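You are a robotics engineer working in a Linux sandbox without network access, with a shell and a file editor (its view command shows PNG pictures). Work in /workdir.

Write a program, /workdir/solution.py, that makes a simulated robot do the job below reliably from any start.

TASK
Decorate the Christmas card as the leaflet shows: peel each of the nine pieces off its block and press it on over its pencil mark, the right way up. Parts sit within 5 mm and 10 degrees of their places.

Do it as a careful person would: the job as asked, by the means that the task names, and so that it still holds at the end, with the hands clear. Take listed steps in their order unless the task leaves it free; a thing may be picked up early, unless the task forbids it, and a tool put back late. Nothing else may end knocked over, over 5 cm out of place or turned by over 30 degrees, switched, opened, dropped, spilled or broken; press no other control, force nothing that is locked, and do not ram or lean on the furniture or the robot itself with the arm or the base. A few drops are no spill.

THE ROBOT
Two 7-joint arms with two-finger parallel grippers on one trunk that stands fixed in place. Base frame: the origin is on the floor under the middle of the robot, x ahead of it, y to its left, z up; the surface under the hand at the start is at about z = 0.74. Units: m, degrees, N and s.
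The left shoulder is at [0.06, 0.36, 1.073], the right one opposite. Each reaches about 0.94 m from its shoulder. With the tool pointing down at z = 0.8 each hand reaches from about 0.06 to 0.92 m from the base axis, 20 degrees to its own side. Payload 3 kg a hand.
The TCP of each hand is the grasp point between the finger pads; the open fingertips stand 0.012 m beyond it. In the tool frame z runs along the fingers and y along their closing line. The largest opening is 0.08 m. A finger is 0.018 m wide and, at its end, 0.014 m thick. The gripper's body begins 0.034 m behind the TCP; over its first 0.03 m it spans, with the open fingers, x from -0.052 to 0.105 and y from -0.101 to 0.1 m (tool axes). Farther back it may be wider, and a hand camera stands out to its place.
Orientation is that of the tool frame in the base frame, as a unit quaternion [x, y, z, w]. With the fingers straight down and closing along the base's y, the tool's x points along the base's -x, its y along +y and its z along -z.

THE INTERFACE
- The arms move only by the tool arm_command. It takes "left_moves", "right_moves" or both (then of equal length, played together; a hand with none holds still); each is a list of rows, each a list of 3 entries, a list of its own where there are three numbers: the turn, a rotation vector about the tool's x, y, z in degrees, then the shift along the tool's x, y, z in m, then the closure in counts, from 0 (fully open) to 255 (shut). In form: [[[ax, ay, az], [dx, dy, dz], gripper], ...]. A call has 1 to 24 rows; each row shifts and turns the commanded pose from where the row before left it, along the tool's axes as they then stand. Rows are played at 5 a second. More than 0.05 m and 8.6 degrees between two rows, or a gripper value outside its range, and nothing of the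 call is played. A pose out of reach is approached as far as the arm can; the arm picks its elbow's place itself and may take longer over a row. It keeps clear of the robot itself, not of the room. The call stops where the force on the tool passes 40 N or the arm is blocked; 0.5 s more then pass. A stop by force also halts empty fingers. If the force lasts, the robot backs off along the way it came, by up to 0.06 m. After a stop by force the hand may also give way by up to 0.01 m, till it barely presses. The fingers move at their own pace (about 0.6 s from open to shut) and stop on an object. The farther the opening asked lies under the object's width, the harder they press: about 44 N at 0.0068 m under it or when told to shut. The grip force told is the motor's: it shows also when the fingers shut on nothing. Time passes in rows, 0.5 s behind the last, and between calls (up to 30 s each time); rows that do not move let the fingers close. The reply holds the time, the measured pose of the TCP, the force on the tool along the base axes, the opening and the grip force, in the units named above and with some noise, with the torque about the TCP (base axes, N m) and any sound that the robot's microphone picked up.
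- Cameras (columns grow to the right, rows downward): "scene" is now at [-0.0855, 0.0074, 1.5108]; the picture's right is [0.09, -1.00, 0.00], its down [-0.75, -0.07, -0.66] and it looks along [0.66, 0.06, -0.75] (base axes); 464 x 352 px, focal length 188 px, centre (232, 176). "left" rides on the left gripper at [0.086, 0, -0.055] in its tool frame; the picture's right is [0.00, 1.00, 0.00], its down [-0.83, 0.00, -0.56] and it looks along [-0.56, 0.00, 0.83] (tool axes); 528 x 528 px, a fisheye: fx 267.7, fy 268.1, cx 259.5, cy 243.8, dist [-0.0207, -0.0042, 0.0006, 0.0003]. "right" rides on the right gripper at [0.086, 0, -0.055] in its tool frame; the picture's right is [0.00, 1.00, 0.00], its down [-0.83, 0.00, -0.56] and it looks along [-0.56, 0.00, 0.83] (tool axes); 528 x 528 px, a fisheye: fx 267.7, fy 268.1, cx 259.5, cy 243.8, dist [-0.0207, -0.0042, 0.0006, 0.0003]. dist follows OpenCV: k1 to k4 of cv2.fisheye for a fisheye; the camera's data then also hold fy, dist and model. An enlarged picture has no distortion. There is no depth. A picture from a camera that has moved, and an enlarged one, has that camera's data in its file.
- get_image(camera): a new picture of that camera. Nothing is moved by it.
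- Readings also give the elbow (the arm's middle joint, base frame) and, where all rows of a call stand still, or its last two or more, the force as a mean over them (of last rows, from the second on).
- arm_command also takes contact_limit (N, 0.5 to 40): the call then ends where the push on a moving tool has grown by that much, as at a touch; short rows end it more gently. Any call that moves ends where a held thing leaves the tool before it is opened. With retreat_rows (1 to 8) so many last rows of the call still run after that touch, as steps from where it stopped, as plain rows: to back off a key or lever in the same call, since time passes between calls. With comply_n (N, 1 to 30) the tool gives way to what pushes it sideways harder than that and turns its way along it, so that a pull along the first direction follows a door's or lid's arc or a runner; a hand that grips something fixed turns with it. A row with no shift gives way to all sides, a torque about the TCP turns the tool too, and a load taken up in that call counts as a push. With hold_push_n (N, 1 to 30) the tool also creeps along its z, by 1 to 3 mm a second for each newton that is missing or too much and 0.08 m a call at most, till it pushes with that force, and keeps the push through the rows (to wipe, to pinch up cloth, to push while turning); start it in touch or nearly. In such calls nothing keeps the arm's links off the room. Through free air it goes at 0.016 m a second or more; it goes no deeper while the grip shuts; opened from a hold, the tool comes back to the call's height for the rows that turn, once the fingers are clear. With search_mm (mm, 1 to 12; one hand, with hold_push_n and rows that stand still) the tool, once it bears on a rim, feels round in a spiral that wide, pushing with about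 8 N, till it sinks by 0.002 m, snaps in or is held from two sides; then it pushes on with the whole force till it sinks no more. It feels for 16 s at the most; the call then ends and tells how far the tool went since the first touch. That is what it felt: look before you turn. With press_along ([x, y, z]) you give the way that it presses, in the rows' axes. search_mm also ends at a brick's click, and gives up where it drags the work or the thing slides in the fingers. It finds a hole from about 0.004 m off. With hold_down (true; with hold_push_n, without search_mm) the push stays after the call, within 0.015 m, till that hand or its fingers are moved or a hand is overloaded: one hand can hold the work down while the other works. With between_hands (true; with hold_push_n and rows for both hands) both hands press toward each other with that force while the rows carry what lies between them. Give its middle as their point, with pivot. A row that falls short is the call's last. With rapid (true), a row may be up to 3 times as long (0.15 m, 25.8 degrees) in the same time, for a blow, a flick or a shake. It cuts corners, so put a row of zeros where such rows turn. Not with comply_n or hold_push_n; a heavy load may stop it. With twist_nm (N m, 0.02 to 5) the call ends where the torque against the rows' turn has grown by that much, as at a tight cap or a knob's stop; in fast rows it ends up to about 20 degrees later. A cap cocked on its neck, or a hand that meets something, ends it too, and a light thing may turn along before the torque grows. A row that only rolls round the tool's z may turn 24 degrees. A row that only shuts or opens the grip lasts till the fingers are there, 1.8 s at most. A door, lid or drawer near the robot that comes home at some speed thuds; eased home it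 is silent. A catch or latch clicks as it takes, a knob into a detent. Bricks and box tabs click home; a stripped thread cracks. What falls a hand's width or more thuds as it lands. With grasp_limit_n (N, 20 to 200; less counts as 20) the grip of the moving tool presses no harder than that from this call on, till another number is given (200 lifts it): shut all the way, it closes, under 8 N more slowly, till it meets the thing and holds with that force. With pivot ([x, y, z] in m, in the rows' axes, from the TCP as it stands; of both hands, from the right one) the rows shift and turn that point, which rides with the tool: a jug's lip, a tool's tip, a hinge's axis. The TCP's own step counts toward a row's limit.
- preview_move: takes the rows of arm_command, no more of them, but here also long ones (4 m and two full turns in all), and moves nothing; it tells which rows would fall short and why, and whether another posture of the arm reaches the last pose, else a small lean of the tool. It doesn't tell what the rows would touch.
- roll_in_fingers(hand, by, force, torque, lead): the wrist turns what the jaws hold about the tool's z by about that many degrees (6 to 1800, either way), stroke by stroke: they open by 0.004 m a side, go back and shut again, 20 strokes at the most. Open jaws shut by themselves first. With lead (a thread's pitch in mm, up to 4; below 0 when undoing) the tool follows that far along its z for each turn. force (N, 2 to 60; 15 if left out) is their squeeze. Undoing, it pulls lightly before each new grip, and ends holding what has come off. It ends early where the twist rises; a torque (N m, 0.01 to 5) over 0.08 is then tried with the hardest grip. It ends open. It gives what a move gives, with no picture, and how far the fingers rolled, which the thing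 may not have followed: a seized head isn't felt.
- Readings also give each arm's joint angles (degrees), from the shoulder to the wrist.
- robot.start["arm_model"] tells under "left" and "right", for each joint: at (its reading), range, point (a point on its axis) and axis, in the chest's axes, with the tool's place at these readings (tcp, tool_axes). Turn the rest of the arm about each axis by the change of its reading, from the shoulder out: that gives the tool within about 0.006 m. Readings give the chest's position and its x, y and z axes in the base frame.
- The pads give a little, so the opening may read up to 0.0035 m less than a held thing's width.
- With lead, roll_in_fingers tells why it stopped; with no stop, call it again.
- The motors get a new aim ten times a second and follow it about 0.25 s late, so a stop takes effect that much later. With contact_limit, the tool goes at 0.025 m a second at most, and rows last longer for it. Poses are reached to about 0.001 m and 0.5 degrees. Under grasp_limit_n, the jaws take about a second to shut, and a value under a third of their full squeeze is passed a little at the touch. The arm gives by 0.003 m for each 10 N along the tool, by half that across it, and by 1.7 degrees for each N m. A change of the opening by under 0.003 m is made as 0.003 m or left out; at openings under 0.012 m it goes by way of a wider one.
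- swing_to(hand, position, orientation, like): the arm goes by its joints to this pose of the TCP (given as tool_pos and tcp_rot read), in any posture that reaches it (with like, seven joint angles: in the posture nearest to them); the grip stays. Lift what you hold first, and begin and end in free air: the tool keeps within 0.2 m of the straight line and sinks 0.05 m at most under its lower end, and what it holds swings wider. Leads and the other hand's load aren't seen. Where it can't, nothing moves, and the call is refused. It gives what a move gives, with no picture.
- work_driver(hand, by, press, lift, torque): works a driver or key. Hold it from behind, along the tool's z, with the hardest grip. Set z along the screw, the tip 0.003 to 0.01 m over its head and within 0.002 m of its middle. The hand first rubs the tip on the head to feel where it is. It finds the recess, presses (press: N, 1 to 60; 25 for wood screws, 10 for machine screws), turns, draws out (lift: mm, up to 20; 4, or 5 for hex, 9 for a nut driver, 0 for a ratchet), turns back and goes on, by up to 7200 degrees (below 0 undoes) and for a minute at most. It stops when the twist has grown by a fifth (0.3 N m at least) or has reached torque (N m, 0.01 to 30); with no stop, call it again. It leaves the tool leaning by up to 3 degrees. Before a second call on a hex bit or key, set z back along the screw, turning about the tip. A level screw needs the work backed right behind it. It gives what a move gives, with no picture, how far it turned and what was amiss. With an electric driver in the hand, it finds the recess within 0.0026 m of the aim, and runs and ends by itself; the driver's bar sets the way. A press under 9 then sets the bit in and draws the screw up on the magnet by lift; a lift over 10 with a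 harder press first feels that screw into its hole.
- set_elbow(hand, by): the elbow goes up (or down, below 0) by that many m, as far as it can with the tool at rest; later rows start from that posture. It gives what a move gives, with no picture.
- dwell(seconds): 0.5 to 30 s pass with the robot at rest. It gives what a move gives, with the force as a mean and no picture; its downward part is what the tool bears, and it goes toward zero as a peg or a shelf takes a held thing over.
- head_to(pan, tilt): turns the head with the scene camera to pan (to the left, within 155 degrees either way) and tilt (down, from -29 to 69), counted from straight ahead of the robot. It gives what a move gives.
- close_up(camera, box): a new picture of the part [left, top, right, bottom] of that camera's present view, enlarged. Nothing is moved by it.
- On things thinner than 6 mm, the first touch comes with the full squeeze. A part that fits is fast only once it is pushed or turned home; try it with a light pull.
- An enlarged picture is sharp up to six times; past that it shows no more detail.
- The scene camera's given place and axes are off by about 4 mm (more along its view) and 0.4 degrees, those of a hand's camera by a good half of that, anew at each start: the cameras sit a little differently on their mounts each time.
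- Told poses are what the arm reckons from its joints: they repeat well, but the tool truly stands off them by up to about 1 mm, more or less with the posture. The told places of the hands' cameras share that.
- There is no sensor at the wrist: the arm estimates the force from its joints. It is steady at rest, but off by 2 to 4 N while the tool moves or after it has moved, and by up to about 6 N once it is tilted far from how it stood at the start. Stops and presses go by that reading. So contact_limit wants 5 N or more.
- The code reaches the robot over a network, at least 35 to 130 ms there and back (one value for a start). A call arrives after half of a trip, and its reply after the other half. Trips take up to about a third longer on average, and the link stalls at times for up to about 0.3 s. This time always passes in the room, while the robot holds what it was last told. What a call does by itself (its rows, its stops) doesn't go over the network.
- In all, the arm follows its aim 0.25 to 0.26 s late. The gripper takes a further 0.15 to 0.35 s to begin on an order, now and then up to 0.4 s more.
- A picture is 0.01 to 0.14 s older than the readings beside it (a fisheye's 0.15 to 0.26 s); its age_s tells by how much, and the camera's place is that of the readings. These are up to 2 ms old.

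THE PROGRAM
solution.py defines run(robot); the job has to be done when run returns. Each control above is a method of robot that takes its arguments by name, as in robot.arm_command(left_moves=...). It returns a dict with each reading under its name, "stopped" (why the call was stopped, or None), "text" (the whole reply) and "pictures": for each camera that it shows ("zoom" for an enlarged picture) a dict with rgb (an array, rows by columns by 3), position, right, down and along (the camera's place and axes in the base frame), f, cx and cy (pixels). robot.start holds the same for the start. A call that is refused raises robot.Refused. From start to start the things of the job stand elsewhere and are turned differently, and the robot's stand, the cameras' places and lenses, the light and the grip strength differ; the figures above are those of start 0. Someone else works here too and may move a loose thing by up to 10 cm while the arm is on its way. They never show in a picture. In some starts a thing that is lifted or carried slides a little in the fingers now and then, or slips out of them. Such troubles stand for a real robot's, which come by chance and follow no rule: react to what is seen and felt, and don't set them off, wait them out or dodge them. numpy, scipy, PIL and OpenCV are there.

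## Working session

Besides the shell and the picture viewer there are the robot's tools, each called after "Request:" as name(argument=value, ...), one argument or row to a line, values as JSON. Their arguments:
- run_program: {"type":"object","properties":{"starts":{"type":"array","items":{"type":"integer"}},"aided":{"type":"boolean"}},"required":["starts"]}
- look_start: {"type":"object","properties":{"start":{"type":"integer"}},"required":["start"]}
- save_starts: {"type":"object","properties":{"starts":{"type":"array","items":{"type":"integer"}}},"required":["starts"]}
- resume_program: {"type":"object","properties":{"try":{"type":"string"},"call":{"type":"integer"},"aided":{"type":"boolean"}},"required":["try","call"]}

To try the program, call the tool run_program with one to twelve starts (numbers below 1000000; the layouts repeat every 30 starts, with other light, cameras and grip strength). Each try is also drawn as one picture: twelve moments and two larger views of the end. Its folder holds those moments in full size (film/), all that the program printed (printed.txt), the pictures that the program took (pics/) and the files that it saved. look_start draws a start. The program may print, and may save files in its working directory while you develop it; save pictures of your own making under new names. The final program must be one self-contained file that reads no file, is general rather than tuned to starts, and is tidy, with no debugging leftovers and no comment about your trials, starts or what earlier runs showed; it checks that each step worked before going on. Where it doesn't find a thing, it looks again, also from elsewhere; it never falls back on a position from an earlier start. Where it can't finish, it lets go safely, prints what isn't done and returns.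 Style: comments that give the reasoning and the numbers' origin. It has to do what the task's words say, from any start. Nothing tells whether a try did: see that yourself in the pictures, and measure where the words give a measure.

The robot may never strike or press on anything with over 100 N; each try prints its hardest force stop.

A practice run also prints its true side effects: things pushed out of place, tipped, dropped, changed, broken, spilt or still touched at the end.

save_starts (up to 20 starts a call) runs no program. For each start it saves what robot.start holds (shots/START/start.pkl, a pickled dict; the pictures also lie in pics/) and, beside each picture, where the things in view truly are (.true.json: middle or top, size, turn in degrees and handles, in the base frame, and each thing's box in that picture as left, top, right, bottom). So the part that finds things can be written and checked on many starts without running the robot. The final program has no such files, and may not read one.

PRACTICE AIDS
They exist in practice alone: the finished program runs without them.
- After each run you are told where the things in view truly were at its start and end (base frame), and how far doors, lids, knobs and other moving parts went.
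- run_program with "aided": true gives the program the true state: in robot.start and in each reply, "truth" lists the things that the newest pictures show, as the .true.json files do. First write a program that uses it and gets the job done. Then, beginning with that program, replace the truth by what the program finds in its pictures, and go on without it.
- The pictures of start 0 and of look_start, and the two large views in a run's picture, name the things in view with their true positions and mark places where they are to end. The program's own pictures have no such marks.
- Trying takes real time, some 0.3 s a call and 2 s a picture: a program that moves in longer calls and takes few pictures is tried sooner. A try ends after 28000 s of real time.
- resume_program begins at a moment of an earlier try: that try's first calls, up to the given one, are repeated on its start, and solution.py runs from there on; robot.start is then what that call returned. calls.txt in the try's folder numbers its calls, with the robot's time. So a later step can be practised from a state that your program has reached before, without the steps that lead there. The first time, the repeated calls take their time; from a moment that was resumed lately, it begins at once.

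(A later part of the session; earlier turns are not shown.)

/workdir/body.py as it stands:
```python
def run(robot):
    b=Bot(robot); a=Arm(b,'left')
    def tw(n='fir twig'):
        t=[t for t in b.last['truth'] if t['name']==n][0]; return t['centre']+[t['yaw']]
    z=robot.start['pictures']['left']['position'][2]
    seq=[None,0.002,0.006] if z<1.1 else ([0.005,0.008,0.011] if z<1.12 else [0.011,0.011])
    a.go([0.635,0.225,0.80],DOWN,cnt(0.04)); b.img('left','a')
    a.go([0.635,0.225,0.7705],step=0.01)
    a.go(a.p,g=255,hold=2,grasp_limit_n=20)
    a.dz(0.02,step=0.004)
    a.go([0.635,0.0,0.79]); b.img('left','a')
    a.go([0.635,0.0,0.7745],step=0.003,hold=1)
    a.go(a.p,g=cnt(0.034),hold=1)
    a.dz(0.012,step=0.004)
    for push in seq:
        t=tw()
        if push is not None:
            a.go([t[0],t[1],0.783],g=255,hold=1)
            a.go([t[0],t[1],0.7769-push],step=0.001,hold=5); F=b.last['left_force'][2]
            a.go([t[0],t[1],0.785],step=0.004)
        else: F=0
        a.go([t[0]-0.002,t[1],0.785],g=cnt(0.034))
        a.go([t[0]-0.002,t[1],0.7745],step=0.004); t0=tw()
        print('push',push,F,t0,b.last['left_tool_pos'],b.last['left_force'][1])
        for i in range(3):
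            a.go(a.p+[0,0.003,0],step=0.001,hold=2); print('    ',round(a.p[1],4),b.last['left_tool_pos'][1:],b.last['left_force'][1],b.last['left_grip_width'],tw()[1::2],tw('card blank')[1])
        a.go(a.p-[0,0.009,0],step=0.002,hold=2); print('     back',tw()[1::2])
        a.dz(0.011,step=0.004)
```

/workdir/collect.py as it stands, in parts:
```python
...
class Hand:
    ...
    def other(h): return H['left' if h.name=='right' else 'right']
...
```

View /workdir/v/a.png

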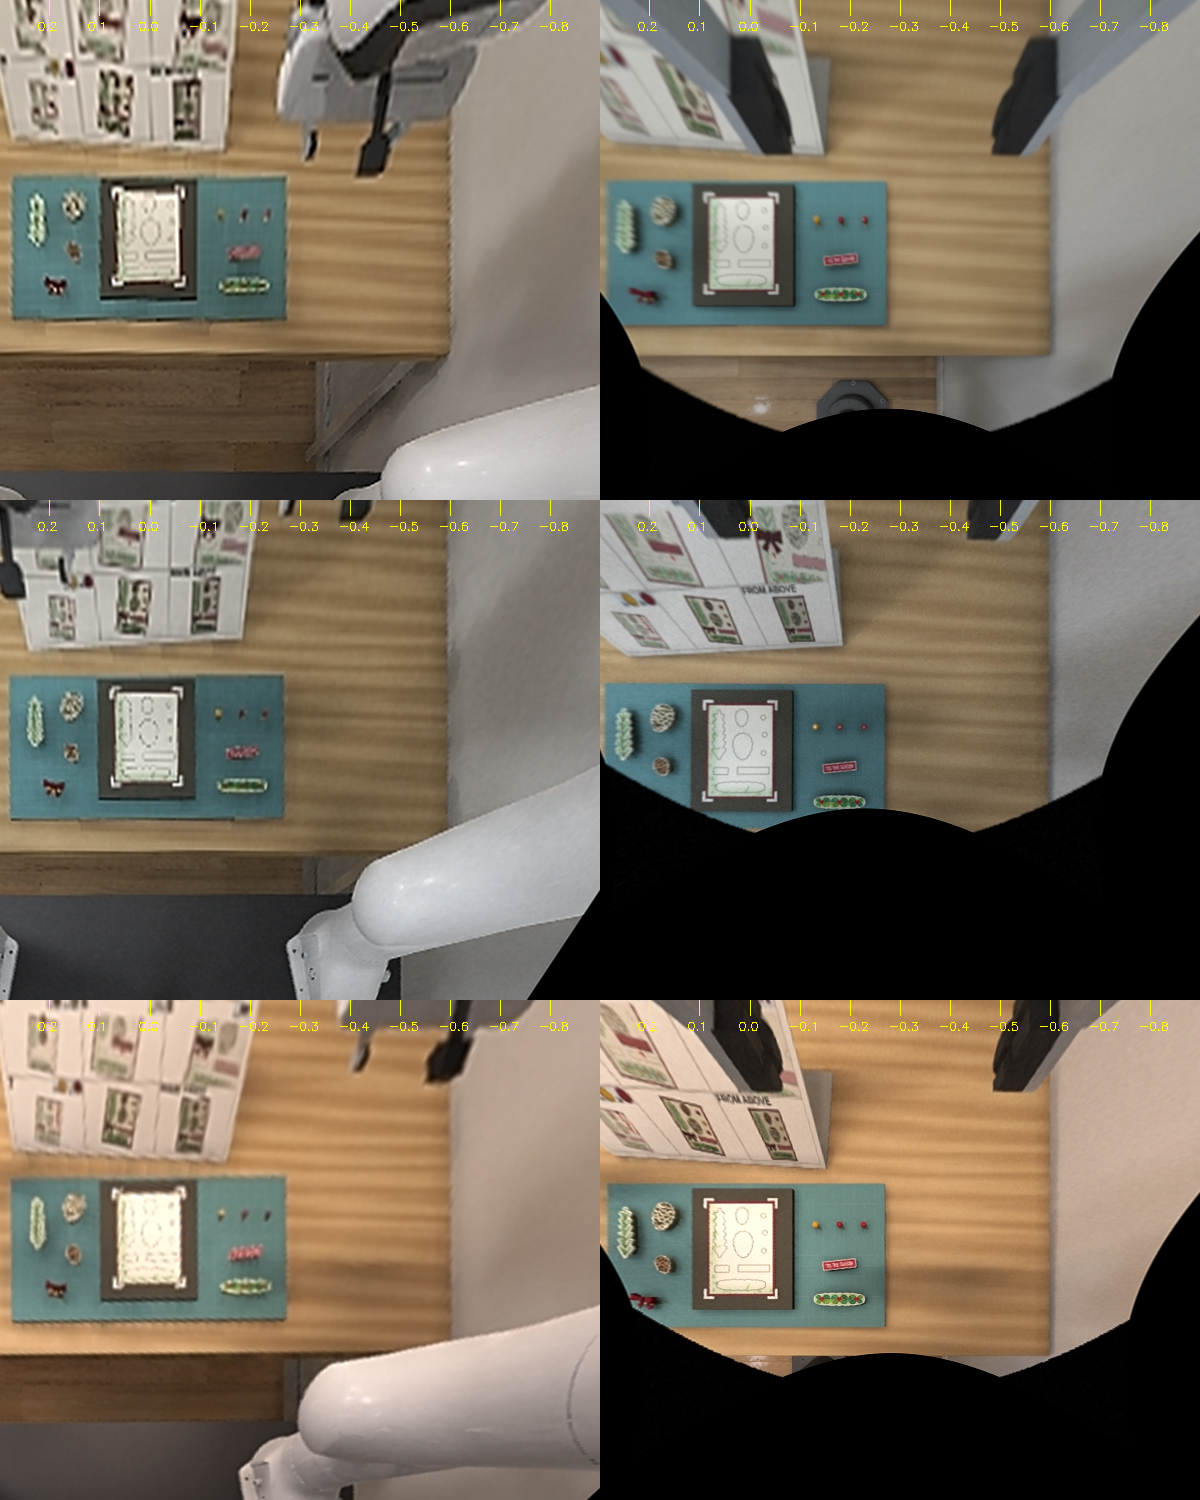

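```bash
cd /workdir; for s in 6 7; do echo START $s; grep -E "board-card|^==|^grip|^hover|^    \[|^press|RESULT|!!!" runs/024_start$s/printed.txt | cut -c1-130 | sed 's/ \[\]$//' | head -42; done
```

```text
START 6
   board-card -10.8
   board-card -10.8
   board-card -10.8
   board-card -10.8
== fir twig [0.64, 0.125, 0.761] -90.0
grip     t=69.7 left [0.6355 0.1257 0.7727] err [ 0.5  0.7 -0.1] F [0.3, 0.7, -0.3] w 0.0266 18.1 
hover    t=72.4 left [ 0.6357 -0.0498  0.7836] err [0.7 0.2 0.8] F [-0.3, -2.0, -0.3] w 0.0266 17.8 
    [0.64, -0.049, 0.772] -90.0 0 [0.77, 0.773]
press    t=74.4 left [ 0.6356 -0.0496  0.7744] err [0.6 0.4 4.6] F [-2.5, 2.7, 8.9] w 0.0266 18.7 
    RESULT fir twig [-1.  1.  3.] -90.0 0 [0.761, 0.764] [ 0.611 -0.09   0.76 ]
== holly garland [0.515, -0.275, 0.761] -90.0
grip     t=86.6 right [ 0.5152 -0.2747  0.7718] err [ 0.2  0.3 -0.7] F [-0.1, 0.0, 0.3] w 0.0227 16.5 
hover    t=89.4 right [ 0.5435 -0.0898  0.7818] err [ 0.5  0.2 -0.7] F [1.4, -1.6, -1.4] w 0.0227 16.8 
    [0.544, -0.09, 0.771] -90.0 0 [0.769, 0.773]
press    t=91.4 right [ 0.5436 -0.0901  0.7733] err [ 0.6 -0.1  3.8] F [-1.5, -3.3, 8.6] w 0.0227 16.2 
    RESULT holly garland [1. 0. 3.] -90.0 0 [0.761, 0.765] [ 0.61 -0.09  0.76]
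== large pine cone [0.67, 0.055, 0.761] -110.0
grip     t=102.5 left [0.6702 0.0556 0.7729] err [0.2 0.6 0.1] F [-0.2, 0.3, -1.4] w 0.0525 15.8 
hover    t=105.1 left [ 0.6187 -0.0936  0.7837] err [0.7 0.4 0.9] F [1.3, -0.2, 1.6] w 0.0525 16.1 
    [0.619, -0.094, 0.771] -90.0 0 [0.769, 0.773]
press    t=107.1 left [ 0.6186 -0.0935  0.7746] err [0.6 0.5 4.8] F [-3.2, 2.8, 7.8] w 0.0525 16.1 
    RESULT large pine cone [ 1. -0.  3.] -90.0 0 [0.761, 0.765] [ 0.61 -0.09  0.76]
== small pine cone [0.58, 0.055, 0.761] -65.0
grip     t=119.7 left [0.581  0.0557 0.7734] err [1.  0.7 0.6] F [0.8, 0.1, 0.3] w 0.0259 18.7 
hover    t=122.3 left [ 0.672  -0.0914  0.7832] err [1.  0.6 0.4] F [0.5, -0.8, 1.2] w 0.0259 18.5 
    [0.672, -0.09, 0.771] -137.0 1 [0.769, 0.773]
press    t=124.3 left [ 0.6721 -0.0913  0.7745] err [1.1 0.7 4.7] F [-4.5, 0.5, 7.2] w 0.0255 17.9 
    RESULT small pine cone [1. 2. 3.] -137.0 0 [0.761, 0.765] [ 0.61 -0.09  0.76]
== greeting strip [0.58, -0.275, 0.761] -84.0
grip     t=137.1 right [ 0.5807 -0.2752  0.7715] err [ 0.7 -0.2 -1. ] F [2.1, -0.3, 0.4] w 0.0612 16.5 
hover    t=139.9 right [ 0.5732 -0.1139  0.7815] err [ 0.2  0.1 -1. ] F [1.3, 0.5, -0.2] w 0.0612 16.2 
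    [0.573, -0.114, 0.771] -90.0 0 [0.769, 0.773]
press    t=141.9 right [ 0.574  -0.1137  0.7735] err [1.  0.3 4. ] F [-2.2, -1.4, 9.4] w 0.0612 16.5 
    RESULT greeting strip [-1. -0.  3.] -90.0 0 [0.761, 0.764] [ 0.611 -0.09   0.76 ]
== wired ribbon bow [0.51, 0.09, 0.764] -100.0
grip     t=155.5 left [0.5135 0.0904 0.7781] err [0.5 0.9 1.3] F [0.4, 0.3, 0.4] w 0.0392 15.8 
hover    t=158.1 left [ 0.5767 -0.0535  0.7883] err [0.7 0.5 1.5] F [-0.1, -1.0, 0.6] w 0.0392 16.1 
    [0.572, -0.053, 0.774] -90.0 0 [0.769, 0.779]
press    t=160.1 left [ 0.5767 -0.0535  0.7799] err [0.7 0.5 6.1] F [-2.8, 3.0, 9.7] w 0.0392 16.0 
    RESULT wired ribbon bow [-1.  1.  6.] -90.0 0 [0.761, 0.771] [ 0.611 -0.09   0.76 ]
== red jewel [0.655, -0.32, 0.762] -90.0
grip     t=172.1 right [ 0.6555 -0.3201  0.771 ] err [ 0.5 -0.1 -1.2] F [2.4, -0.2, 1.3] w 0.0109 16.2 
START 7
   board-card -10.8
   board-card -10.7
   board-card -10.9
   board-card -10.8
== fir twig [0.54, 0.125, 0.761] -90.0
grip     t=65.8 left [0.5346 0.1255 0.7726] err [-0.4  0.5 -0.1] F [0.0, 1.8, 0.1] w 0.0266 17.5 
hover    t=68.4 left [ 0.5348 -0.0496  0.7833] err [-0.2  0.4  0.6] F [-0.1, 0.7, 0.2] w 0.0266 17.9 
    [0.541, -0.05, 0.771] -90.0 0 [0.77, 0.773]
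press    t=70.2 left [ 0.5356 -0.0494  0.7744] err [0.6 0.6 4.7] F [-3.1, 4.0, 9.6] w 0.0266 18.9 
    RESULT fir twig [1. 1. 3.] -90.0 0 [0.761, 0.764] [ 0.51 -0.09  0.76]
== holly garland [0.415, -0.275, 0.761] -90.0
grip     t=81.2 right [ 0.4154 -0.2754  0.7725] err [ 0.4 -0.4 -0.1] F [-1.3, -2.2, 1.0] w 0.0229 18.1 
hover    t=84.2 right [ 0.4424 -0.0907  0.7812] err [ 0.4 -0.7 -1.4] F [-0.6, -1.4, 2.0] w 0.0229 17.3 
    [0.442, -0.09, 0.77] -90.0 0 [0.768, 0.771]
press    t=86.1 right [ 0.4421 -0.0908  0.7739] err [ 0.1 -0.8  4.3] F [-6.3, -2.6, 14.8] w 0.0229 18.1 
    RESULT holly garland [-1.  0.  3.] -90.0 0 [0.761, 0.764] [ 0.511 -0.09   0.76 ]
== large pine cone [0.57, 0.055, 0.761] -110.0
grip     t=97.5 left [0.5704 0.0557 0.7735] err [0.4 0.7 0.8] F [-1.1, 0.8, 0.1] w 0.0523 18.1 
hover    t=100.0 left [ 0.5193 -0.0934  0.7835] err [0.3 0.6 0.8] F [-0.9, 1.7, 0.9] w 0.0523 18.2 
    [0.519, -0.094, 0.771] -90.0 0 [0.769, 0.773]
press    t=101.9 left [ 0.5195 -0.0937  0.7743] err [0.5 0.3 4.6] F [-3.0, 4.1, 8.7] w 0.0523 18.0 
    RESULT large pine cone [ 1. -0.  3.] -90.0 0 [0.761, 0.765] [ 0.51 -0.09  0.76]
== small pine cone [0.48, 0.055, 0.761] -65.0
grip     t=113.4 left [0.4805 0.0559 0.7733] err [0.5 0.9 0.6] F [0.6, 1.7, 0.6] w 0.0267 18.6 
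hover    t=116.0 left [ 0.5715 -0.0915  0.7836] err [0.5 0.5 0.9] F [-0.2, 0.6, -0.1] w 0.0267 19.0 
    [0.571, -0.09, 0.773] -150.0 3 [0.77, 0.776]
press    t=117.8 left [ 0.5715 -0.0912  0.7734] err [0.5 0.8 3.7] F [-3.0, 4.2, 7.1] w 0.0267 18.6 
    RESULT small pine cone [-0.  2.  3.] -150.0 0 [0.761, 0.765] [ 0.51 -0.09  0.76]
== greeting strip [0.48, -0.275, 0.761] -84.0
grip     t=128.1 right [ 0.4804 -0.2755  0.7729] err [ 0.4 -0.5  0.3] F [0.1, -1.6, 1.7] w 0.0611 17.9 
hover    t=130.9 right [ 0.4737 -0.1145  0.7823] err [ 0.7 -0.5 -0.3] F [-1.4, -1.4, 1.1] w 0.0611 18.1 
    [0.473, -0.114, 0.77] -90.0 0 [0.768, 0.772]
press    t=132.7 right [ 0.474  -0.1148  0.7739] err [ 1.  -0.8  4.3] F [-4.7, -3.1, 13.9] w 0.0611 17.8 
    RESULT greeting strip [-0. -0.  3.] -90.0 0 [0.761, 0.764] [ 0.51  -0.091  0.76 ]
== wired ribbon bow [0.41, 0.09, 0.764] -100.0
grip     t=144.9 left [0.4133 0.0899 0.7778] err [0.3 0.4 1.1] F [0.2, 1.4, 0.5] w 0.039 17.2 
hover    t=147.5 left [ 0.4755 -0.0532  0.7882] err [0.5 0.8 1.5] F [-0.6, 1.7, -0.6] w 0.039 18.0 
    [0.472, -0.053, 0.774] -90.0 0 [0.769, 0.779]
press    t=149.4 left [ 0.4747 -0.0533  0.7795] err [-0.3  0.7  5.8] F [-3.5, 5.0, 10.2] w 0.039 17.8 
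    RESULT wired ribbon bow [-1.  1.  6.] -90.0 0 [0.761, 0.771] [ 0.51 -0.09  0.76]
== red jewel [0.555, -0.32, 0.762] -90.0
grip     t=160.0 right [ 0.5555 -0.3208  0.7729] err [ 0.5 -0.8  0.6] F [-0.1, 1.3, 1.9] w 0.0106 18.0 
```

```bash
cd /workdir; cat > dat.py <<'E'
import pickle,numpy as np,cv2
def load(run):
    L=pickle.load(open(f'runs/{run}/log.pkl','rb'))
    for e in L: e['pic']['rgb']=cv2.imdecode(e['pic']['rgb'],1)
    return L
def sheet(ims,n,name='v/a.png',size=None):
    ims=[i if i.ndim==3 else np.dstack([i]*3) for i in ims]
    if size: ims=[cv2.resize(i,(size,size),interpolation=cv2.INTER_AREA) for i in ims]
    H=max(i.shape[0] for i in ims);W=max(i.shape[1] for i in ims)
    ims=[np.pad(i,((0,H-i.shape[0]),(0,W-i.shape[1]),(0,0))) for i in ims]
    while len(ims)%n: ims.append(ims[0]*0)
    cv2.imwrite(name,np.vstack([np.hstack(ims[i:i+n]) for i in range(0,len(ims),n)])[...,::-1].astype(np.uint8))
E
python3 - <<'E'
from dat import *
L=load('024_start7')
print([e['tag'] for e in L])
sel=[0,1,2,3,4,6,8,12,13,14,15,16]
sheet([L[i]['pic']['rgb'] for i in sel],4,size=420)
E
```

```text
['cal0', 'cal1', 'cal2', 'side', 'learn holly garland', 'learn greeting strip', 'learn red jewel', 'learn red jewel', 'learn gold jewel', 'cal0', 'cal1', 'cal2', 'side', 'learn fir twig', 'learn large pine cone', 'learn small pine cone', 'learn wired ribbon bow', '0 above', '0 hover', '0 after', '1 above', '1 hover', '1 after', '2 above', '2 hover', '2 after', '3 above', '3 hover', '3 after', '4 above', '4 hover', '4 after', '5 above', '5 hover', '5 after', '6 above', '6 hover', '6 after', '7 above', '7 hover', '7 lost', '8 above', '8 hover', '8 after', 'final']
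```

View /workdir/v/a.png

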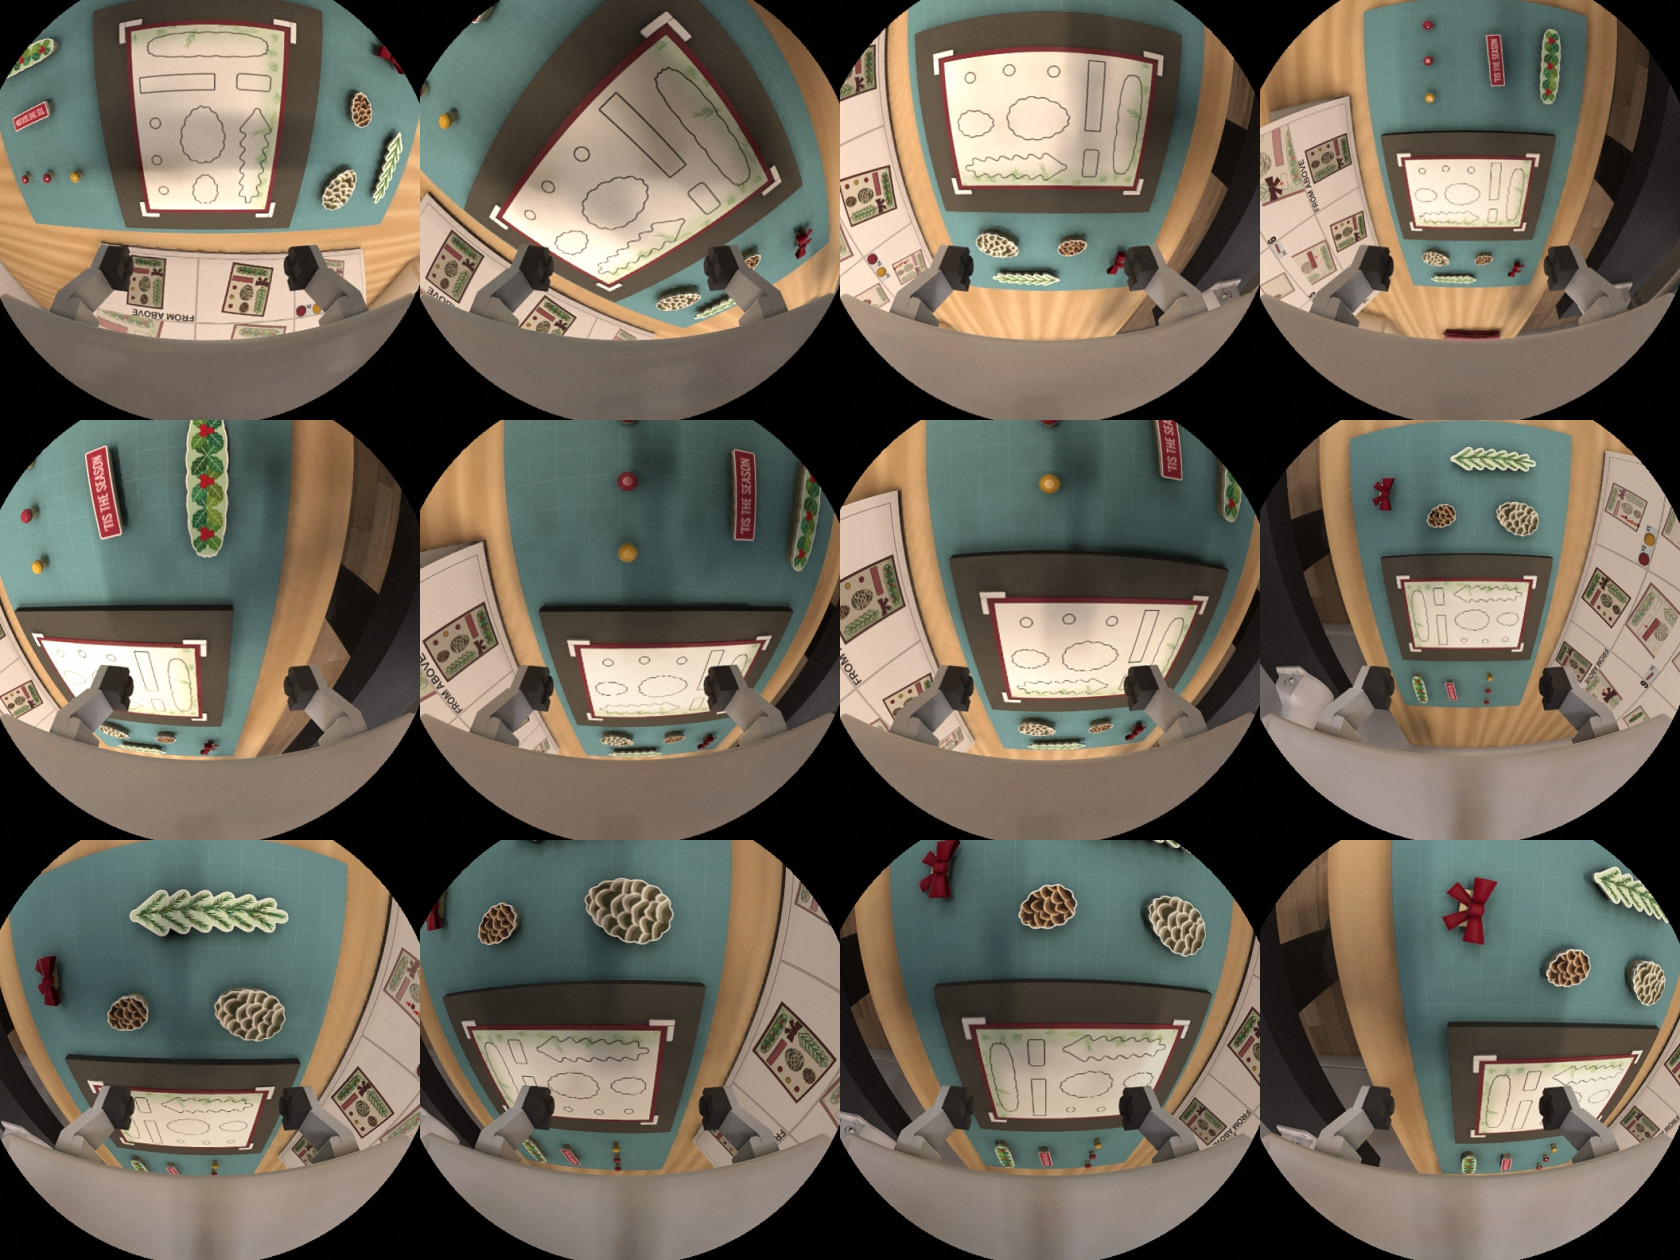

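```bash
mkdir -p /workdir/src; cd /workdir; cat > src/a_head.py <<'E'
"""Decorates the Christmas card: peels nine pieces off their blocks and presses them on their pencil marks.

1. Find the card, touch it once with each hand for its height, and fit each hand camera's mount to
   three views of the card's border.
2. Read the pencil marks off the card. Find the pieces on the board by the marks' outlines and keep a
   top view of each, by which it is known again later: on its block, in the fingers or where it fell.
3. In the leaflet's order: look, grip by the edges, peel, hover over the mark, measure piece and card in
   one picture, set down, press on with the fingertips, and look whether it sits right.
4. Check the whole card and redo what is off.

A pose is (x, y, z, yaw): metres in the base frame and degrees. Yaw 0 is the right way up as the robot
sees it, so a thing's own x runs up the card and its own y to the left.
"""
from dataclasses import dataclass

import cv2
import numpy as np
from scipy import ndimage, optimize
from scipy.spatial.transform import Rotation

MM = 1e-3

# The kit, measured in top views and by touch.
CARD_HALF = np.array([84.5, 59.0]) * MM     # the cream field inside the red border
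PLINTH_HALF = np.array([118, 95]) * MM      # the dark plinth that the card lies on
CARD_Z = 0.761                              # first guess: the table's 0.74, a board, the plinth, the card
BLOCK_TOP = -2 * MM                         # the blocks' tops and the plinth, from the card's face
BOARD_TOP = -11 * MM                        # the teal board, from the card's face
MARK_INSET = 2.1 * MM                       # from the inside of a pencil line to the piece's edge

# The hand, from the robot's description.
TIP = 12 * MM                               # fingertips beyond the TCP
FINGER = np.array([18, 14.7]) * MM          # a fingertip's width, and its thickness with the pad
CAMERA = np.array([86, 0, -55]) * MM        # hand camera in the tool frame
CAMERA_TO_TOOL = np.array([[0, -0.83, -0.56], [1, 0, 0], [0, -0.56, 0.83]])
DOWN = np.diag([-1.0, 1.0, -1.0])           # fingers down, closing along y: hand yaw 0
WIDE = 80 * MM


@dataclass(frozen=True)
class Kind:
    """One sort of piece. Sizes are in mm, up the card and across it."""
    name: str
    size: tuple
    height: float
    grip_yaw: float         # 0 closes the fingers across the card, 90 along it: where the neighbours leave room
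    grip_up: float = 0      # grip point, mm up from the middle
    tip_rise: float = 0.5   # fingertips, mm over the underside: low for a full hold, yet off the card
    paint: str = ""         # plain pieces are told by this colour, printed ones by their print
    mark: tuple = None      # size of the mark's outline, if it is not the piece's
    bias: tuple = (0, 0)    # mm to the left and degrees off the mark, to make room for a finger


# The twig is held on two of its lobes. The gap between it and the small cone is 16.8 mm, and a finger
# that lets go needs 16.7 mm, so both give way a little, well inside the 5 mm and 10 degrees allowed.
TWIG = Kind("fir twig", (97, 29), 3.5, 0, grip_up=-5, bias=(1.0, 2.0))
GARLAND = Kind("holly garland", (24, 96), 3.5, 90)
LARGE_CONE = Kind("large pine cone", (54, 40), 3.5, 90)
SMALL_CONE = Kind("small pine cone", (35, 27), 3.5, 0, bias=(-1.5, 0))
STRIP = Kind("greeting strip", (16, 62), 3.5, 0)
# The bow is held high by its loops, so that the finger passes over the end of the strip.
BOW = Kind("ribbon bow", (28, 40), 10, 0, grip_up=3, tip_rise=5, paint="red", mark=(16, 30))
# A jewel is a dome: the fingers ride up on it unless they meet its very rim.
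RED_JEWEL = Kind("red jewel", (12, 12), 6, 90, tip_rise=0, paint="red")
GOLD_JEWEL = Kind("gold jewel", (12, 12), 6, 90, tip_rise=0, paint="gold")
# The leaflet's order; its jewels run red, gold, red from the top of the card. The large cone goes on
# before the small one because a finger needs the small one's place.
LEAFLET = (TWIG, GARLAND, LARGE_CONE, SMALL_CONE, STRIP, BOW, RED_JEWEL, GOLD_JEWEL, RED_JEWEL)
# The bow's mark is only its glue pad. This is the left half of its outline from above, in mm.
BOW_HALF = ((11.5, 0), (10, 4), (14, 20), (1, 20), (3, 5), (-8.5, 15.5), (-14, 8), (1, 0))


# ---------------------------------------------------------------- plane geometry

def turn(yaw):
    c, s = np.cos(np.radians(yaw)), np.sin(np.radians(yaw))
    return np.array([[c, -s, 0], [s, c, 0], [0, 0, 1]])


def wrap(angle, period=360):
    return (angle + period / 2) % period - period / 2


def to_base(pose, local):
    """Base-frame places of points given as (x, y) in the frame of a pose."""
    return np.asarray(local) @ turn(pose[3])[:, :2].T + pose[:3]


def to_local(pose, points):
    return (np.asarray(points)[..., :2] - pose[:2]) @ turn(pose[3])[:2, :2]


def compose(pose, inner):
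    """The base-frame pose of `inner`, which is given in the frame of `pose`."""
    return np.append(to_base(pose, inner[:2]) + [0, 0, inner[2]], pose[3] + inner[3])


def relative(pose, other):
    """The pose `other` in the frame of `pose`."""
    return np.array([*to_local(pose, other), other[2] - pose[2], wrap(other[3] - pose[3])])


def at_height(pose, z):
    return np.array([pose[0], pose[1], z, pose[3]])


def distance(a, b):
    return float(np.hypot(*(np.asarray(a)[:2] - np.asarray(b)[:2])))


def grid(half, cell):
    """(x, y) of the cells of a centred map; its rows run along x, its columns along y."""
    nx, ny = np.ceil(np.broadcast_to(half, 2) / cell).astype(int)
    return np.stack(np.meshgrid(np.arange(-nx, nx + 1), np.arange(-ny, ny + 1), indexing="ij"), -1) * cell


def sample(values, cell, local):
    """A centred map's values at the given (x, y); zero outside it."""
    index = np.moveaxis(np.asarray(local) / cell + (np.array(values.shape) - 1) / 2, -1, 0)
    return ndimage.map_coordinates(values.astype(np.float32), index, order=1)


def grown(mask, cell, by):
    """The mask grown by a distance, or shrunk by a negative one."""
    if by < 0:
        return ndimage.distance_transform_edt(mask) * cell > -by
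    return ndimage.distance_transform_edt(~mask) * cell <= by


def regions(mask, cell, smallest, largest):
    """The mask's connected regions within these areas, their holes filled."""
    labels, _ = ndimage.label(mask)
    for number, box in enumerate(ndimage.find_objects(labels), 1):
        part = ndimage.binary_fill_holes(labels[box] == number)
        if smallest < part.sum() * cell ** 2 < largest:
            region = np.zeros_like(mask)
            region[box] = part
            yield region
E
cat > src/b_vision.py <<'E'


# ---------------------------------------------------------------- pictures

class Picture:
    """A picture with its camera; `mount` corrects the told camera pose and `white` the colour cast."""

    def __init__(self, data, opening=None, mount=np.zeros(6), white=np.ones(3)):
        self.data, self.opening = data, opening
        self.rgb = np.asarray(data["rgb"], np.float32) / np.float32(white)
        self.origin, self.axes = self.mounted(mount)

    def mounted(self, mount):
        axes = np.column_stack([self.data[key] for key in ("right", "down", "along")])
        return self.data["position"] + axes @ mount[:3], axes @ Rotation.from_rotvec(mount[3:]).as_matrix()

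    def colours(self, points):
        """Colours at an (n, m) array of base-frame points, and which of them the camera can see."""
        rays = (points - self.origin) @ self.axes
        radius = np.hypot(rays[..., 0], rays[..., 1]) + 1e-12
        angle = np.arctan2(radius, rays[..., 2])
        seen = angle < np.radians(59)               # the fisheye's image circle ends at 62 degrees
        angle = np.minimum(angle, 1.2)
        if self.data.get("model") == "fisheye":
            spread = angle * (1 + sum(k * angle ** (2 * i + 2) for i, k in enumerate(self.data["dist"])))
        else:
            spread = np.tan(angle)
        u = self.data["cx"] + self.data["f"] * spread * rays[..., 0] / radius
        v = self.data["cy"] + self.data.get("fy", self.data["f"]) * spread * rays[..., 1] / radius
        seen &= (u > 1) & (v > 1) & (u < self.rgb.shape[1] - 2) & (v < self.rgb.shape[0] - 2)
        if self.opening is not None:
            # Where each ray crosses the fingers' front face tells whether a finger or the palm hides it.
            tool = rays @ CAMERA_TO_TOOL.T
            crossing = CAMERA + tool * ((CAMERA[0] - FINGER[0] / 2) / np.maximum(-tool[..., :1], 1e-6))
            finger = (crossing[..., 2] < TIP + 3 * MM) & (np.abs(crossing[..., 1]) > self.opening / 2 - MM)
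            seen &= ~((tool[..., 0] < 0) & (finger | (crossing[..., 2] < -20 * MM)))
        rgb = cv2.remap(self.rgb, u.astype(np.float32), v.astype(np.float32), cv2.INTER_LINEAR)
        return rgb, seen

    def top_view(self, pose, half, cell):
        """The level plane through the pose as a centred map in the pose's frame."""
        return self.colours(to_base(pose, grid(half, cell)))


def log_ratio(rgb, a, b):
    """Log ratio of two channels: shade does not change it. The offset calms the grain in the dark."""
    return np.log((rgb[..., a] + 6) / (rgb[..., b] + 6))


def ramp(values, low, high):
    return np.clip((values - low) / (high - low), 0, 1)


def painted(rgb, paint):
    """0 to 1 for how red or gold a colour is. With the card as white, log(r/g) is about 1 on red paint
    and under 0.4 on the wood, and log(g/b) over 1 on gold and under 0.5 on the wood and the blocks."""
    redness = log_ratio(rgb, 0, 1)
    if paint == "red":
        return ramp(redness, 0.35, 0.75)
    return ramp(log_ratio(rgb, 1, 2), 0.45, 0.85) * ramp(redness, -0.05, 0.1)


def print_detail(rgb, seen, cell):
    """The 1 to 5 mm detail of the log brightness, which the hand's soft shadows leave alone."""
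    def blur(size):
        return (cv2.GaussianBlur(brightness * weight, (0, 0), size / cell)
                / (cv2.GaussianBlur(weight, (0, 0), size / cell) + 1e-6))
    brightness, weight = np.log(rgb.mean(-1) + 8), seen.astype(np.float32)
    return (blur(0.6 * MM) - blur(2.5 * MM)) * weight


def search(values, pattern, weight, pattern_cell, cell, yaws, allowed=None):
    """Best place of a pattern in a centred map by normalised correlation: its pose there, and its score."""
    values = values.astype(np.float32)
    reach = np.linalg.norm(grid(np.array(weight.shape) // 2, 1)[weight > 0], axis=-1).max() * pattern_cell
    cells, best = grid(reach, cell), (None, -1.0)
    places = grid(np.array(values.shape) // 2, 1) * cell
    for yaw in yaws:
        local = cells @ turn(yaw)[:2, :2]
        mask, turned = sample(weight, pattern_cell, local), sample(pattern, pattern_cell, local)
        turned = turned - np.average(turned, weights=mask)
        product, total, squares = (cv2.filter2D(image, -1, kernel.astype(np.float32), borderType=cv2.BORDER_CONSTANT)
                                   for image, kernel in ((values, turned * mask), (values, mask), (values ** 2, mask)))
        energy = np.sum(mask * turned ** 2)
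        # The floor keeps the grain of a blank surface from scoring like the real thing.
        score = product / np.sqrt(np.maximum(squares - total ** 2 / mask.sum(), 0.1 * energy) * energy)
        if allowed is not None:
            score = np.where(allowed, score, -1)
        index = np.unravel_index(np.argmax(score), score.shape)
        if score[index] > best[1]:
            best = np.array([*places[index], 0, yaw]), float(score[index])
    return best


# ---------------------------------------------------------------- the card

def spot_card(picture, around, half):
    """Rough pose and score of the most card-like thing near a pose: a bright field on a dark plinth."""
    cell = 3 * MM
    rgb, seen = picture.top_view(around, half, cell)
    if not seen.any():
        return around, 0.0
    brightness = np.log(rgb[..., 1] + 8)
    brightness = (brightness - np.median(brightness[seen])) * seen
    field = np.all(np.abs(grid(PLINTH_HALF, cell)) < CARD_HALF, axis=-1).astype(float)
    pose, score = search(brightness, field, np.ones_like(field), cell, cell, np.arange(-88, 90, 4.0))
    return compose(around, pose), score


def border_points(picture, card, reach):
    """Where the cream field meets the red border, looked for within `reach` of where the pose puts it.

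    Gives the points, the outward normals of their sides in the card's frame, and the normals of all the
    places where a point should have been found.
    """
    step = 0.25 * MM
    offsets = np.arange(-reach - 3 * MM, reach + 3 * MM, step)
    normals = np.repeat([[1, 0], [-1, 0], [0, 1], [0, -1]], 30, axis=0)
    along = np.tile(np.linspace(-0.9, 0.9, 30), 4)[:, None]
    feet = (normals + along * normals[:, ::-1]) * CARD_HALF
    rgb, seen = picture.colours(to_base(card, feet[:, None] + offsets[:, None] * normals[:, None]))
    fall = -ndimage.gaussian_filter1d(rgb[..., 1], 0.6 * MM / step, axis=1, order=1)
    redness = ndimage.uniform_filter1d(log_ratio(rgb, 0, 1), 6, axis=1)
    lag = int(2 * MM / step)    # the middle of the 4.5 mm border
    fall *= (np.roll(redness, -lag, axis=1) - np.roll(redness, lag, axis=1) > 0.25) & (np.abs(offsets) < reach)
    peak = np.argmax(fall, axis=1)
    expected = seen.all(axis=1)
    found = expected & (fall.max(axis=1) > 0)
    points = to_base(card, feet + offsets[peak][:, None] * normals)
    return points[found], normals[found], normals[expected]


def border_misses(card, points, normals):
    return np.sum(to_local(card, points) * normals - CARD_HALF * np.abs(normals), axis=1)


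def fit_card(picture, guess, free_height=False):
    """The card's pose from its border, starting within 10 mm of the truth; None if it is not there."""
    card = np.array(guess, float)
    free = [0, 1, 2, 3] if free_height else [0, 1, 3]
    for reach in (12 * MM, 6 * MM, 3 * MM):
        points, normals, expected = border_points(picture, card, reach)
        if len(points) < 15:
            return None
        rays = points - picture.origin

        def misses(values):
            card[free] = values
            on_plane = picture.origin + rays * ((card[2] - picture.origin[2]) / rays[:, 2:])
            return border_misses(card, on_plane, normals)
        fit = optimize.least_squares(misses, card[free], x_scale=np.array([MM, MM, MM, 1])[free],
                                     loss="soft_l1", f_scale=0.3 * MM)
        good = np.abs(misses(fit.x)) < 1.2 * MM
    # Both directions have to be pinned by a fair share of the border that is in view.
    pinned = np.abs(normals[good]).sum(axis=0)
    return card if np.all(pinned >= np.maximum(5, 0.4 * np.abs(expected).sum(axis=0))) else None


def fit_mount(views, card_z):
    """The camera's error on its mount from (picture, rough card pose) pairs taken at several hand yaws.

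    Gives the error (shift and turn in the camera's axes), the card's pose and the rms miss of the fit.
    """
    sightings = []
    for picture, card in views:
        points, normals, _ = border_points(picture, card, 2 * MM)
        sightings.append((picture, (points - picture.origin) @ picture.axes, normals))
    spread = np.array([2.5 * MM] * 3 + [np.radians(0.25)] * 3)     # as the robot's description gives it

    def misses(values):
        card, result = np.insert(values[6:], 2, card_z), []
        for picture, rays, normals in sightings:
            origin, axes = picture.mounted(values[:6])
            rays = rays @ axes.T
            result.append(border_misses(card, origin + rays * ((card_z - origin[2]) / rays[:, 2:]), normals))
        return np.concatenate(result + [values[:6] / spread * MM])
    start = np.concatenate([np.zeros(6), np.delete(views[0][1], 2)])
    fit = optimize.least_squares(misses, start, x_scale=[*spread, MM, MM, 1], loss="soft_l1", f_scale=0.5 * MM)
    return fit.x[:6], np.insert(fit.x[6:], 2, card_z), float(np.sqrt(np.mean(fit.fun ** 2)))


def read_marks(pictures, card):
    """For each step of the leaflet: its mark's middle on the card and the outline of its piece as a
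    centred map of OUTLINE_CELL. None unless all nine are found."""
    cell = OUTLINE_CELL
    lines, weights = 0, 1e-9
    for picture in pictures:
        rgb, seen = picture.top_view(card, CARD_HALF, cell)
        # The card's green print hardly shows in the green channel. Near views count for more.
        line = cv2.morphologyEx(np.log(rgb[..., 1] + 8), cv2.MORPH_BLACKHAT, np.ones((15, 15)))
        weight = seen / np.linalg.norm(to_base(card, grid(CARD_HALF, cell)) - picture.origin, axis=-1) ** 6
        lines, weights = lines + line * weight, weights + weight
    lines = lines / weights
    for share in (0.4, 0.3, 0.5, 0.2):      # of a pencil line's depth; the lines cover about 4 % of the card
        outlines = []
        for inside in regions(lines < share * np.percentile(lines, 98), cell, 30 * MM ** 2, 3000 * MM ** 2):
            outline = grown(inside, cell, MARK_INSET)
            cells = grid(CARD_HALF, cell)[outline]
            middle, size = (cells.max(axis=0) + cells.min(axis=0)) / 2, np.ptp(cells, axis=0)
            outlines.append((middle, size, sample(outline, cell, grid(size / 2 + 5 * MM, cell) + middle) > 0.5))
        outlines.sort(key=lambda found: -found[0][0])
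        marks = []
        for kind in LEAFLET:
            fits = [np.abs(size / MM - (kind.mark or kind.size)).max() < 4 for _, size, _ in outlines]
            if any(fits):
                middle, _, outline = outlines.pop(fits.index(True))
                marks.append((middle, outline))
        if len(marks) == len(LEAFLET):
            return marks
    return None
E
sed -i 's/^MARK_INSET = .*/&\nOUTLINE_CELL = 0.25 * MM                    # a third of a pencil line'"'"'s width/' src/a_head.py
cat src/a_head.py src/b_vision.py > vis.py
cat > t1.py <<'E'
from vis import *; from dat import *; import json,time,pickle
for s in list(range(30)):
    st=pickle.load(open(f'shots/{s}/start.pkl','rb'))
    c=[t for t in json.load(open(f'shots/{s}/pics/000_scene.true.json'))['things'] if t['name']=='card blank'][0]['centre']
    o=[];t0=time.process_time()
    for cam,d in st['pictures'].items():
        p=Picture(d,None if cam=='scene' else 0.08)
        pose,sc=spot_card(p,np.array([0.55,0,CARD_Z,0]),(0.4,0.55))
        o.append(f'{cam} {sc:.2f} {np.round((pose[:2]-c[:2])*1e3)} {pose[3]:.0f}')
    print(s,' | '.join(o),round(time.process_time()-t0,1))
E
python3 t1.py
```

```text
0 scene 0.89 [-12.  -1.] 0 | right 0.89 [ 0. -1.] 0 | left 0.92 [ 0. -4.] 0 1.7
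1 scene 0.86 [6. 0.] 0 | right 0.89 [-3. -3.] 0 | left 0.90 [3. 3.] 0 1.7
2 scene 0.91 [9. 5.] 0 | right 0.88 [0. 5.] 0 | left 0.90 [3. 2.] 0 1.8
3 scene 0.91 [4. 5.] 0 | right 0.92 [ 1. -1.] 0 | left 0.83 [-5.  5.] 0 1.6
4 scene 0.89 [2. 4.] 0 | right 0.91 [-1.  1.] 0 | left 0.75 [-1.  1.] 0 1.6
5 scene 0.91 [12. -9.] 0 | right 0.90 [-3.  0.] 0 | left 0.91 [0. 0.] 0 1.7
6 scene 0.90 [15.  3.] 0 | right 0.91 [0. 3.] 0 | left 0.93 [0. 0.] 0 1.6
7 scene 0.90 [7. 3.] 0 | right 0.93 [-2.  0.] 0 | left 0.74 [-2.  3.] 0 1.6
8 scene 0.91 [ 4. -4.] 0 | right 0.84 [-2.  2.] 0 | left 0.70 [1. 2.] 0 1.6
9 scene 0.89 [-5.  4.] 0 | right 0.90 [-2. -2.] 0 | left 0.93 [-2. -2.] 0 1.6
10 scene 0.89 [3. 2.] 0 | right 0.86 [ 0. -1.] 0 | left 0.92 [0. 2.] 0 1.7
11 scene 0.86 [6. 8.] 0 | right 0.90 [ 3. -1.] 0 | left 0.89 [ 3. -1.] 0 1.7
12 scene 0.86 [-6. -6.] 0 | right 0.83 [-3.  0.] 0 | left 0.91 [-3.  3.] 0 1.6
13 scene 0.90 [ 1. 12.] 0 | right 0.92 [ 4. -3.] 0 | left 0.93 [1. 0.] 0 1.6
14 scene 0.87 [-8.  0.] 0 | right 0.91 [4. 0.] 0 | left 0.92 [1. 0.] 0 1.6
15 scene 0.91 [6. 0.] 0 | right 0.88 [-3. -3.] 0 | left 0.57 [-3.  0.] 0 1.6
16 scene 0.89 [15.  3.] 0 | right 0.90 [-3. -6.] 0 | left 0.93 [-3. -3.] 0 1.7
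17 scene 0.89 [-3. -1.] 0 | right 0.76 [ 0. -4.] 0 | left 0.88 [-3. -4.] 0 1.6
18 scene 0.89 [12.  0.] 0 | right 0.89 [0. 3.] 0 | left 0.91 [-3.  0.] 0 1.7
19 scene 0.90 [2. 6.] 0 | right 0.90 [-1. -3.] 0 | left 0.85 [-4.  0.] 0 1.8
20 scene 0.87 [-9.  6.] 0 | right 0.86 [ 0. -9.] 0 | left 0.91 [0. 0.] 0 1.7
21 scene 0.90 [1. 2.] 0 | right 0.92 [1. 2.] 0 | left 0.93 [-5.  2.] 0 1.7
22 scene 0.90 [-3.  5.] 0 | right 0.91 [0. 2.] 0 | left 0.90 [0. 2.] 0 1.6
23 scene 0.89 [-7.  1.] 0 | right 0.90 [-1. -5.] 0 | left 0.91 [-4. -2.] 0 1.6
24 scene 0.89 [ 0. -3.] 0 | right 0.83 [3. 3.] 0 | left 0.69 [-3.  0.] 0 1.6
25 scene 0.88 [ 0. -4.] 0 | right 0.91 [0. 5.] 0 | left 0.91 [-3. -1.] 0 1.6
26 scene 0.90 [-1.  0.] 0 | right 0.89 [-1. -3.] 0 | left 0.92 [-1.  0.] 0 1.6
27 scene 0.88 [15.  4.] 0 | right 0.90 [-3. -2.] 0 | left 0.91 [0. 1.] 0 1.7
28 scene 0.92 [3. 5.] 0 | right 0.82 [0. 2.] 0 | left 0.71 [ 0. -1.] 0 1.7
29 scene 0.90 [-2.  0.] 0 | right 0.66 [4. 3.] 4 | left 0.92 [-2. -6.] 0 1.7
```

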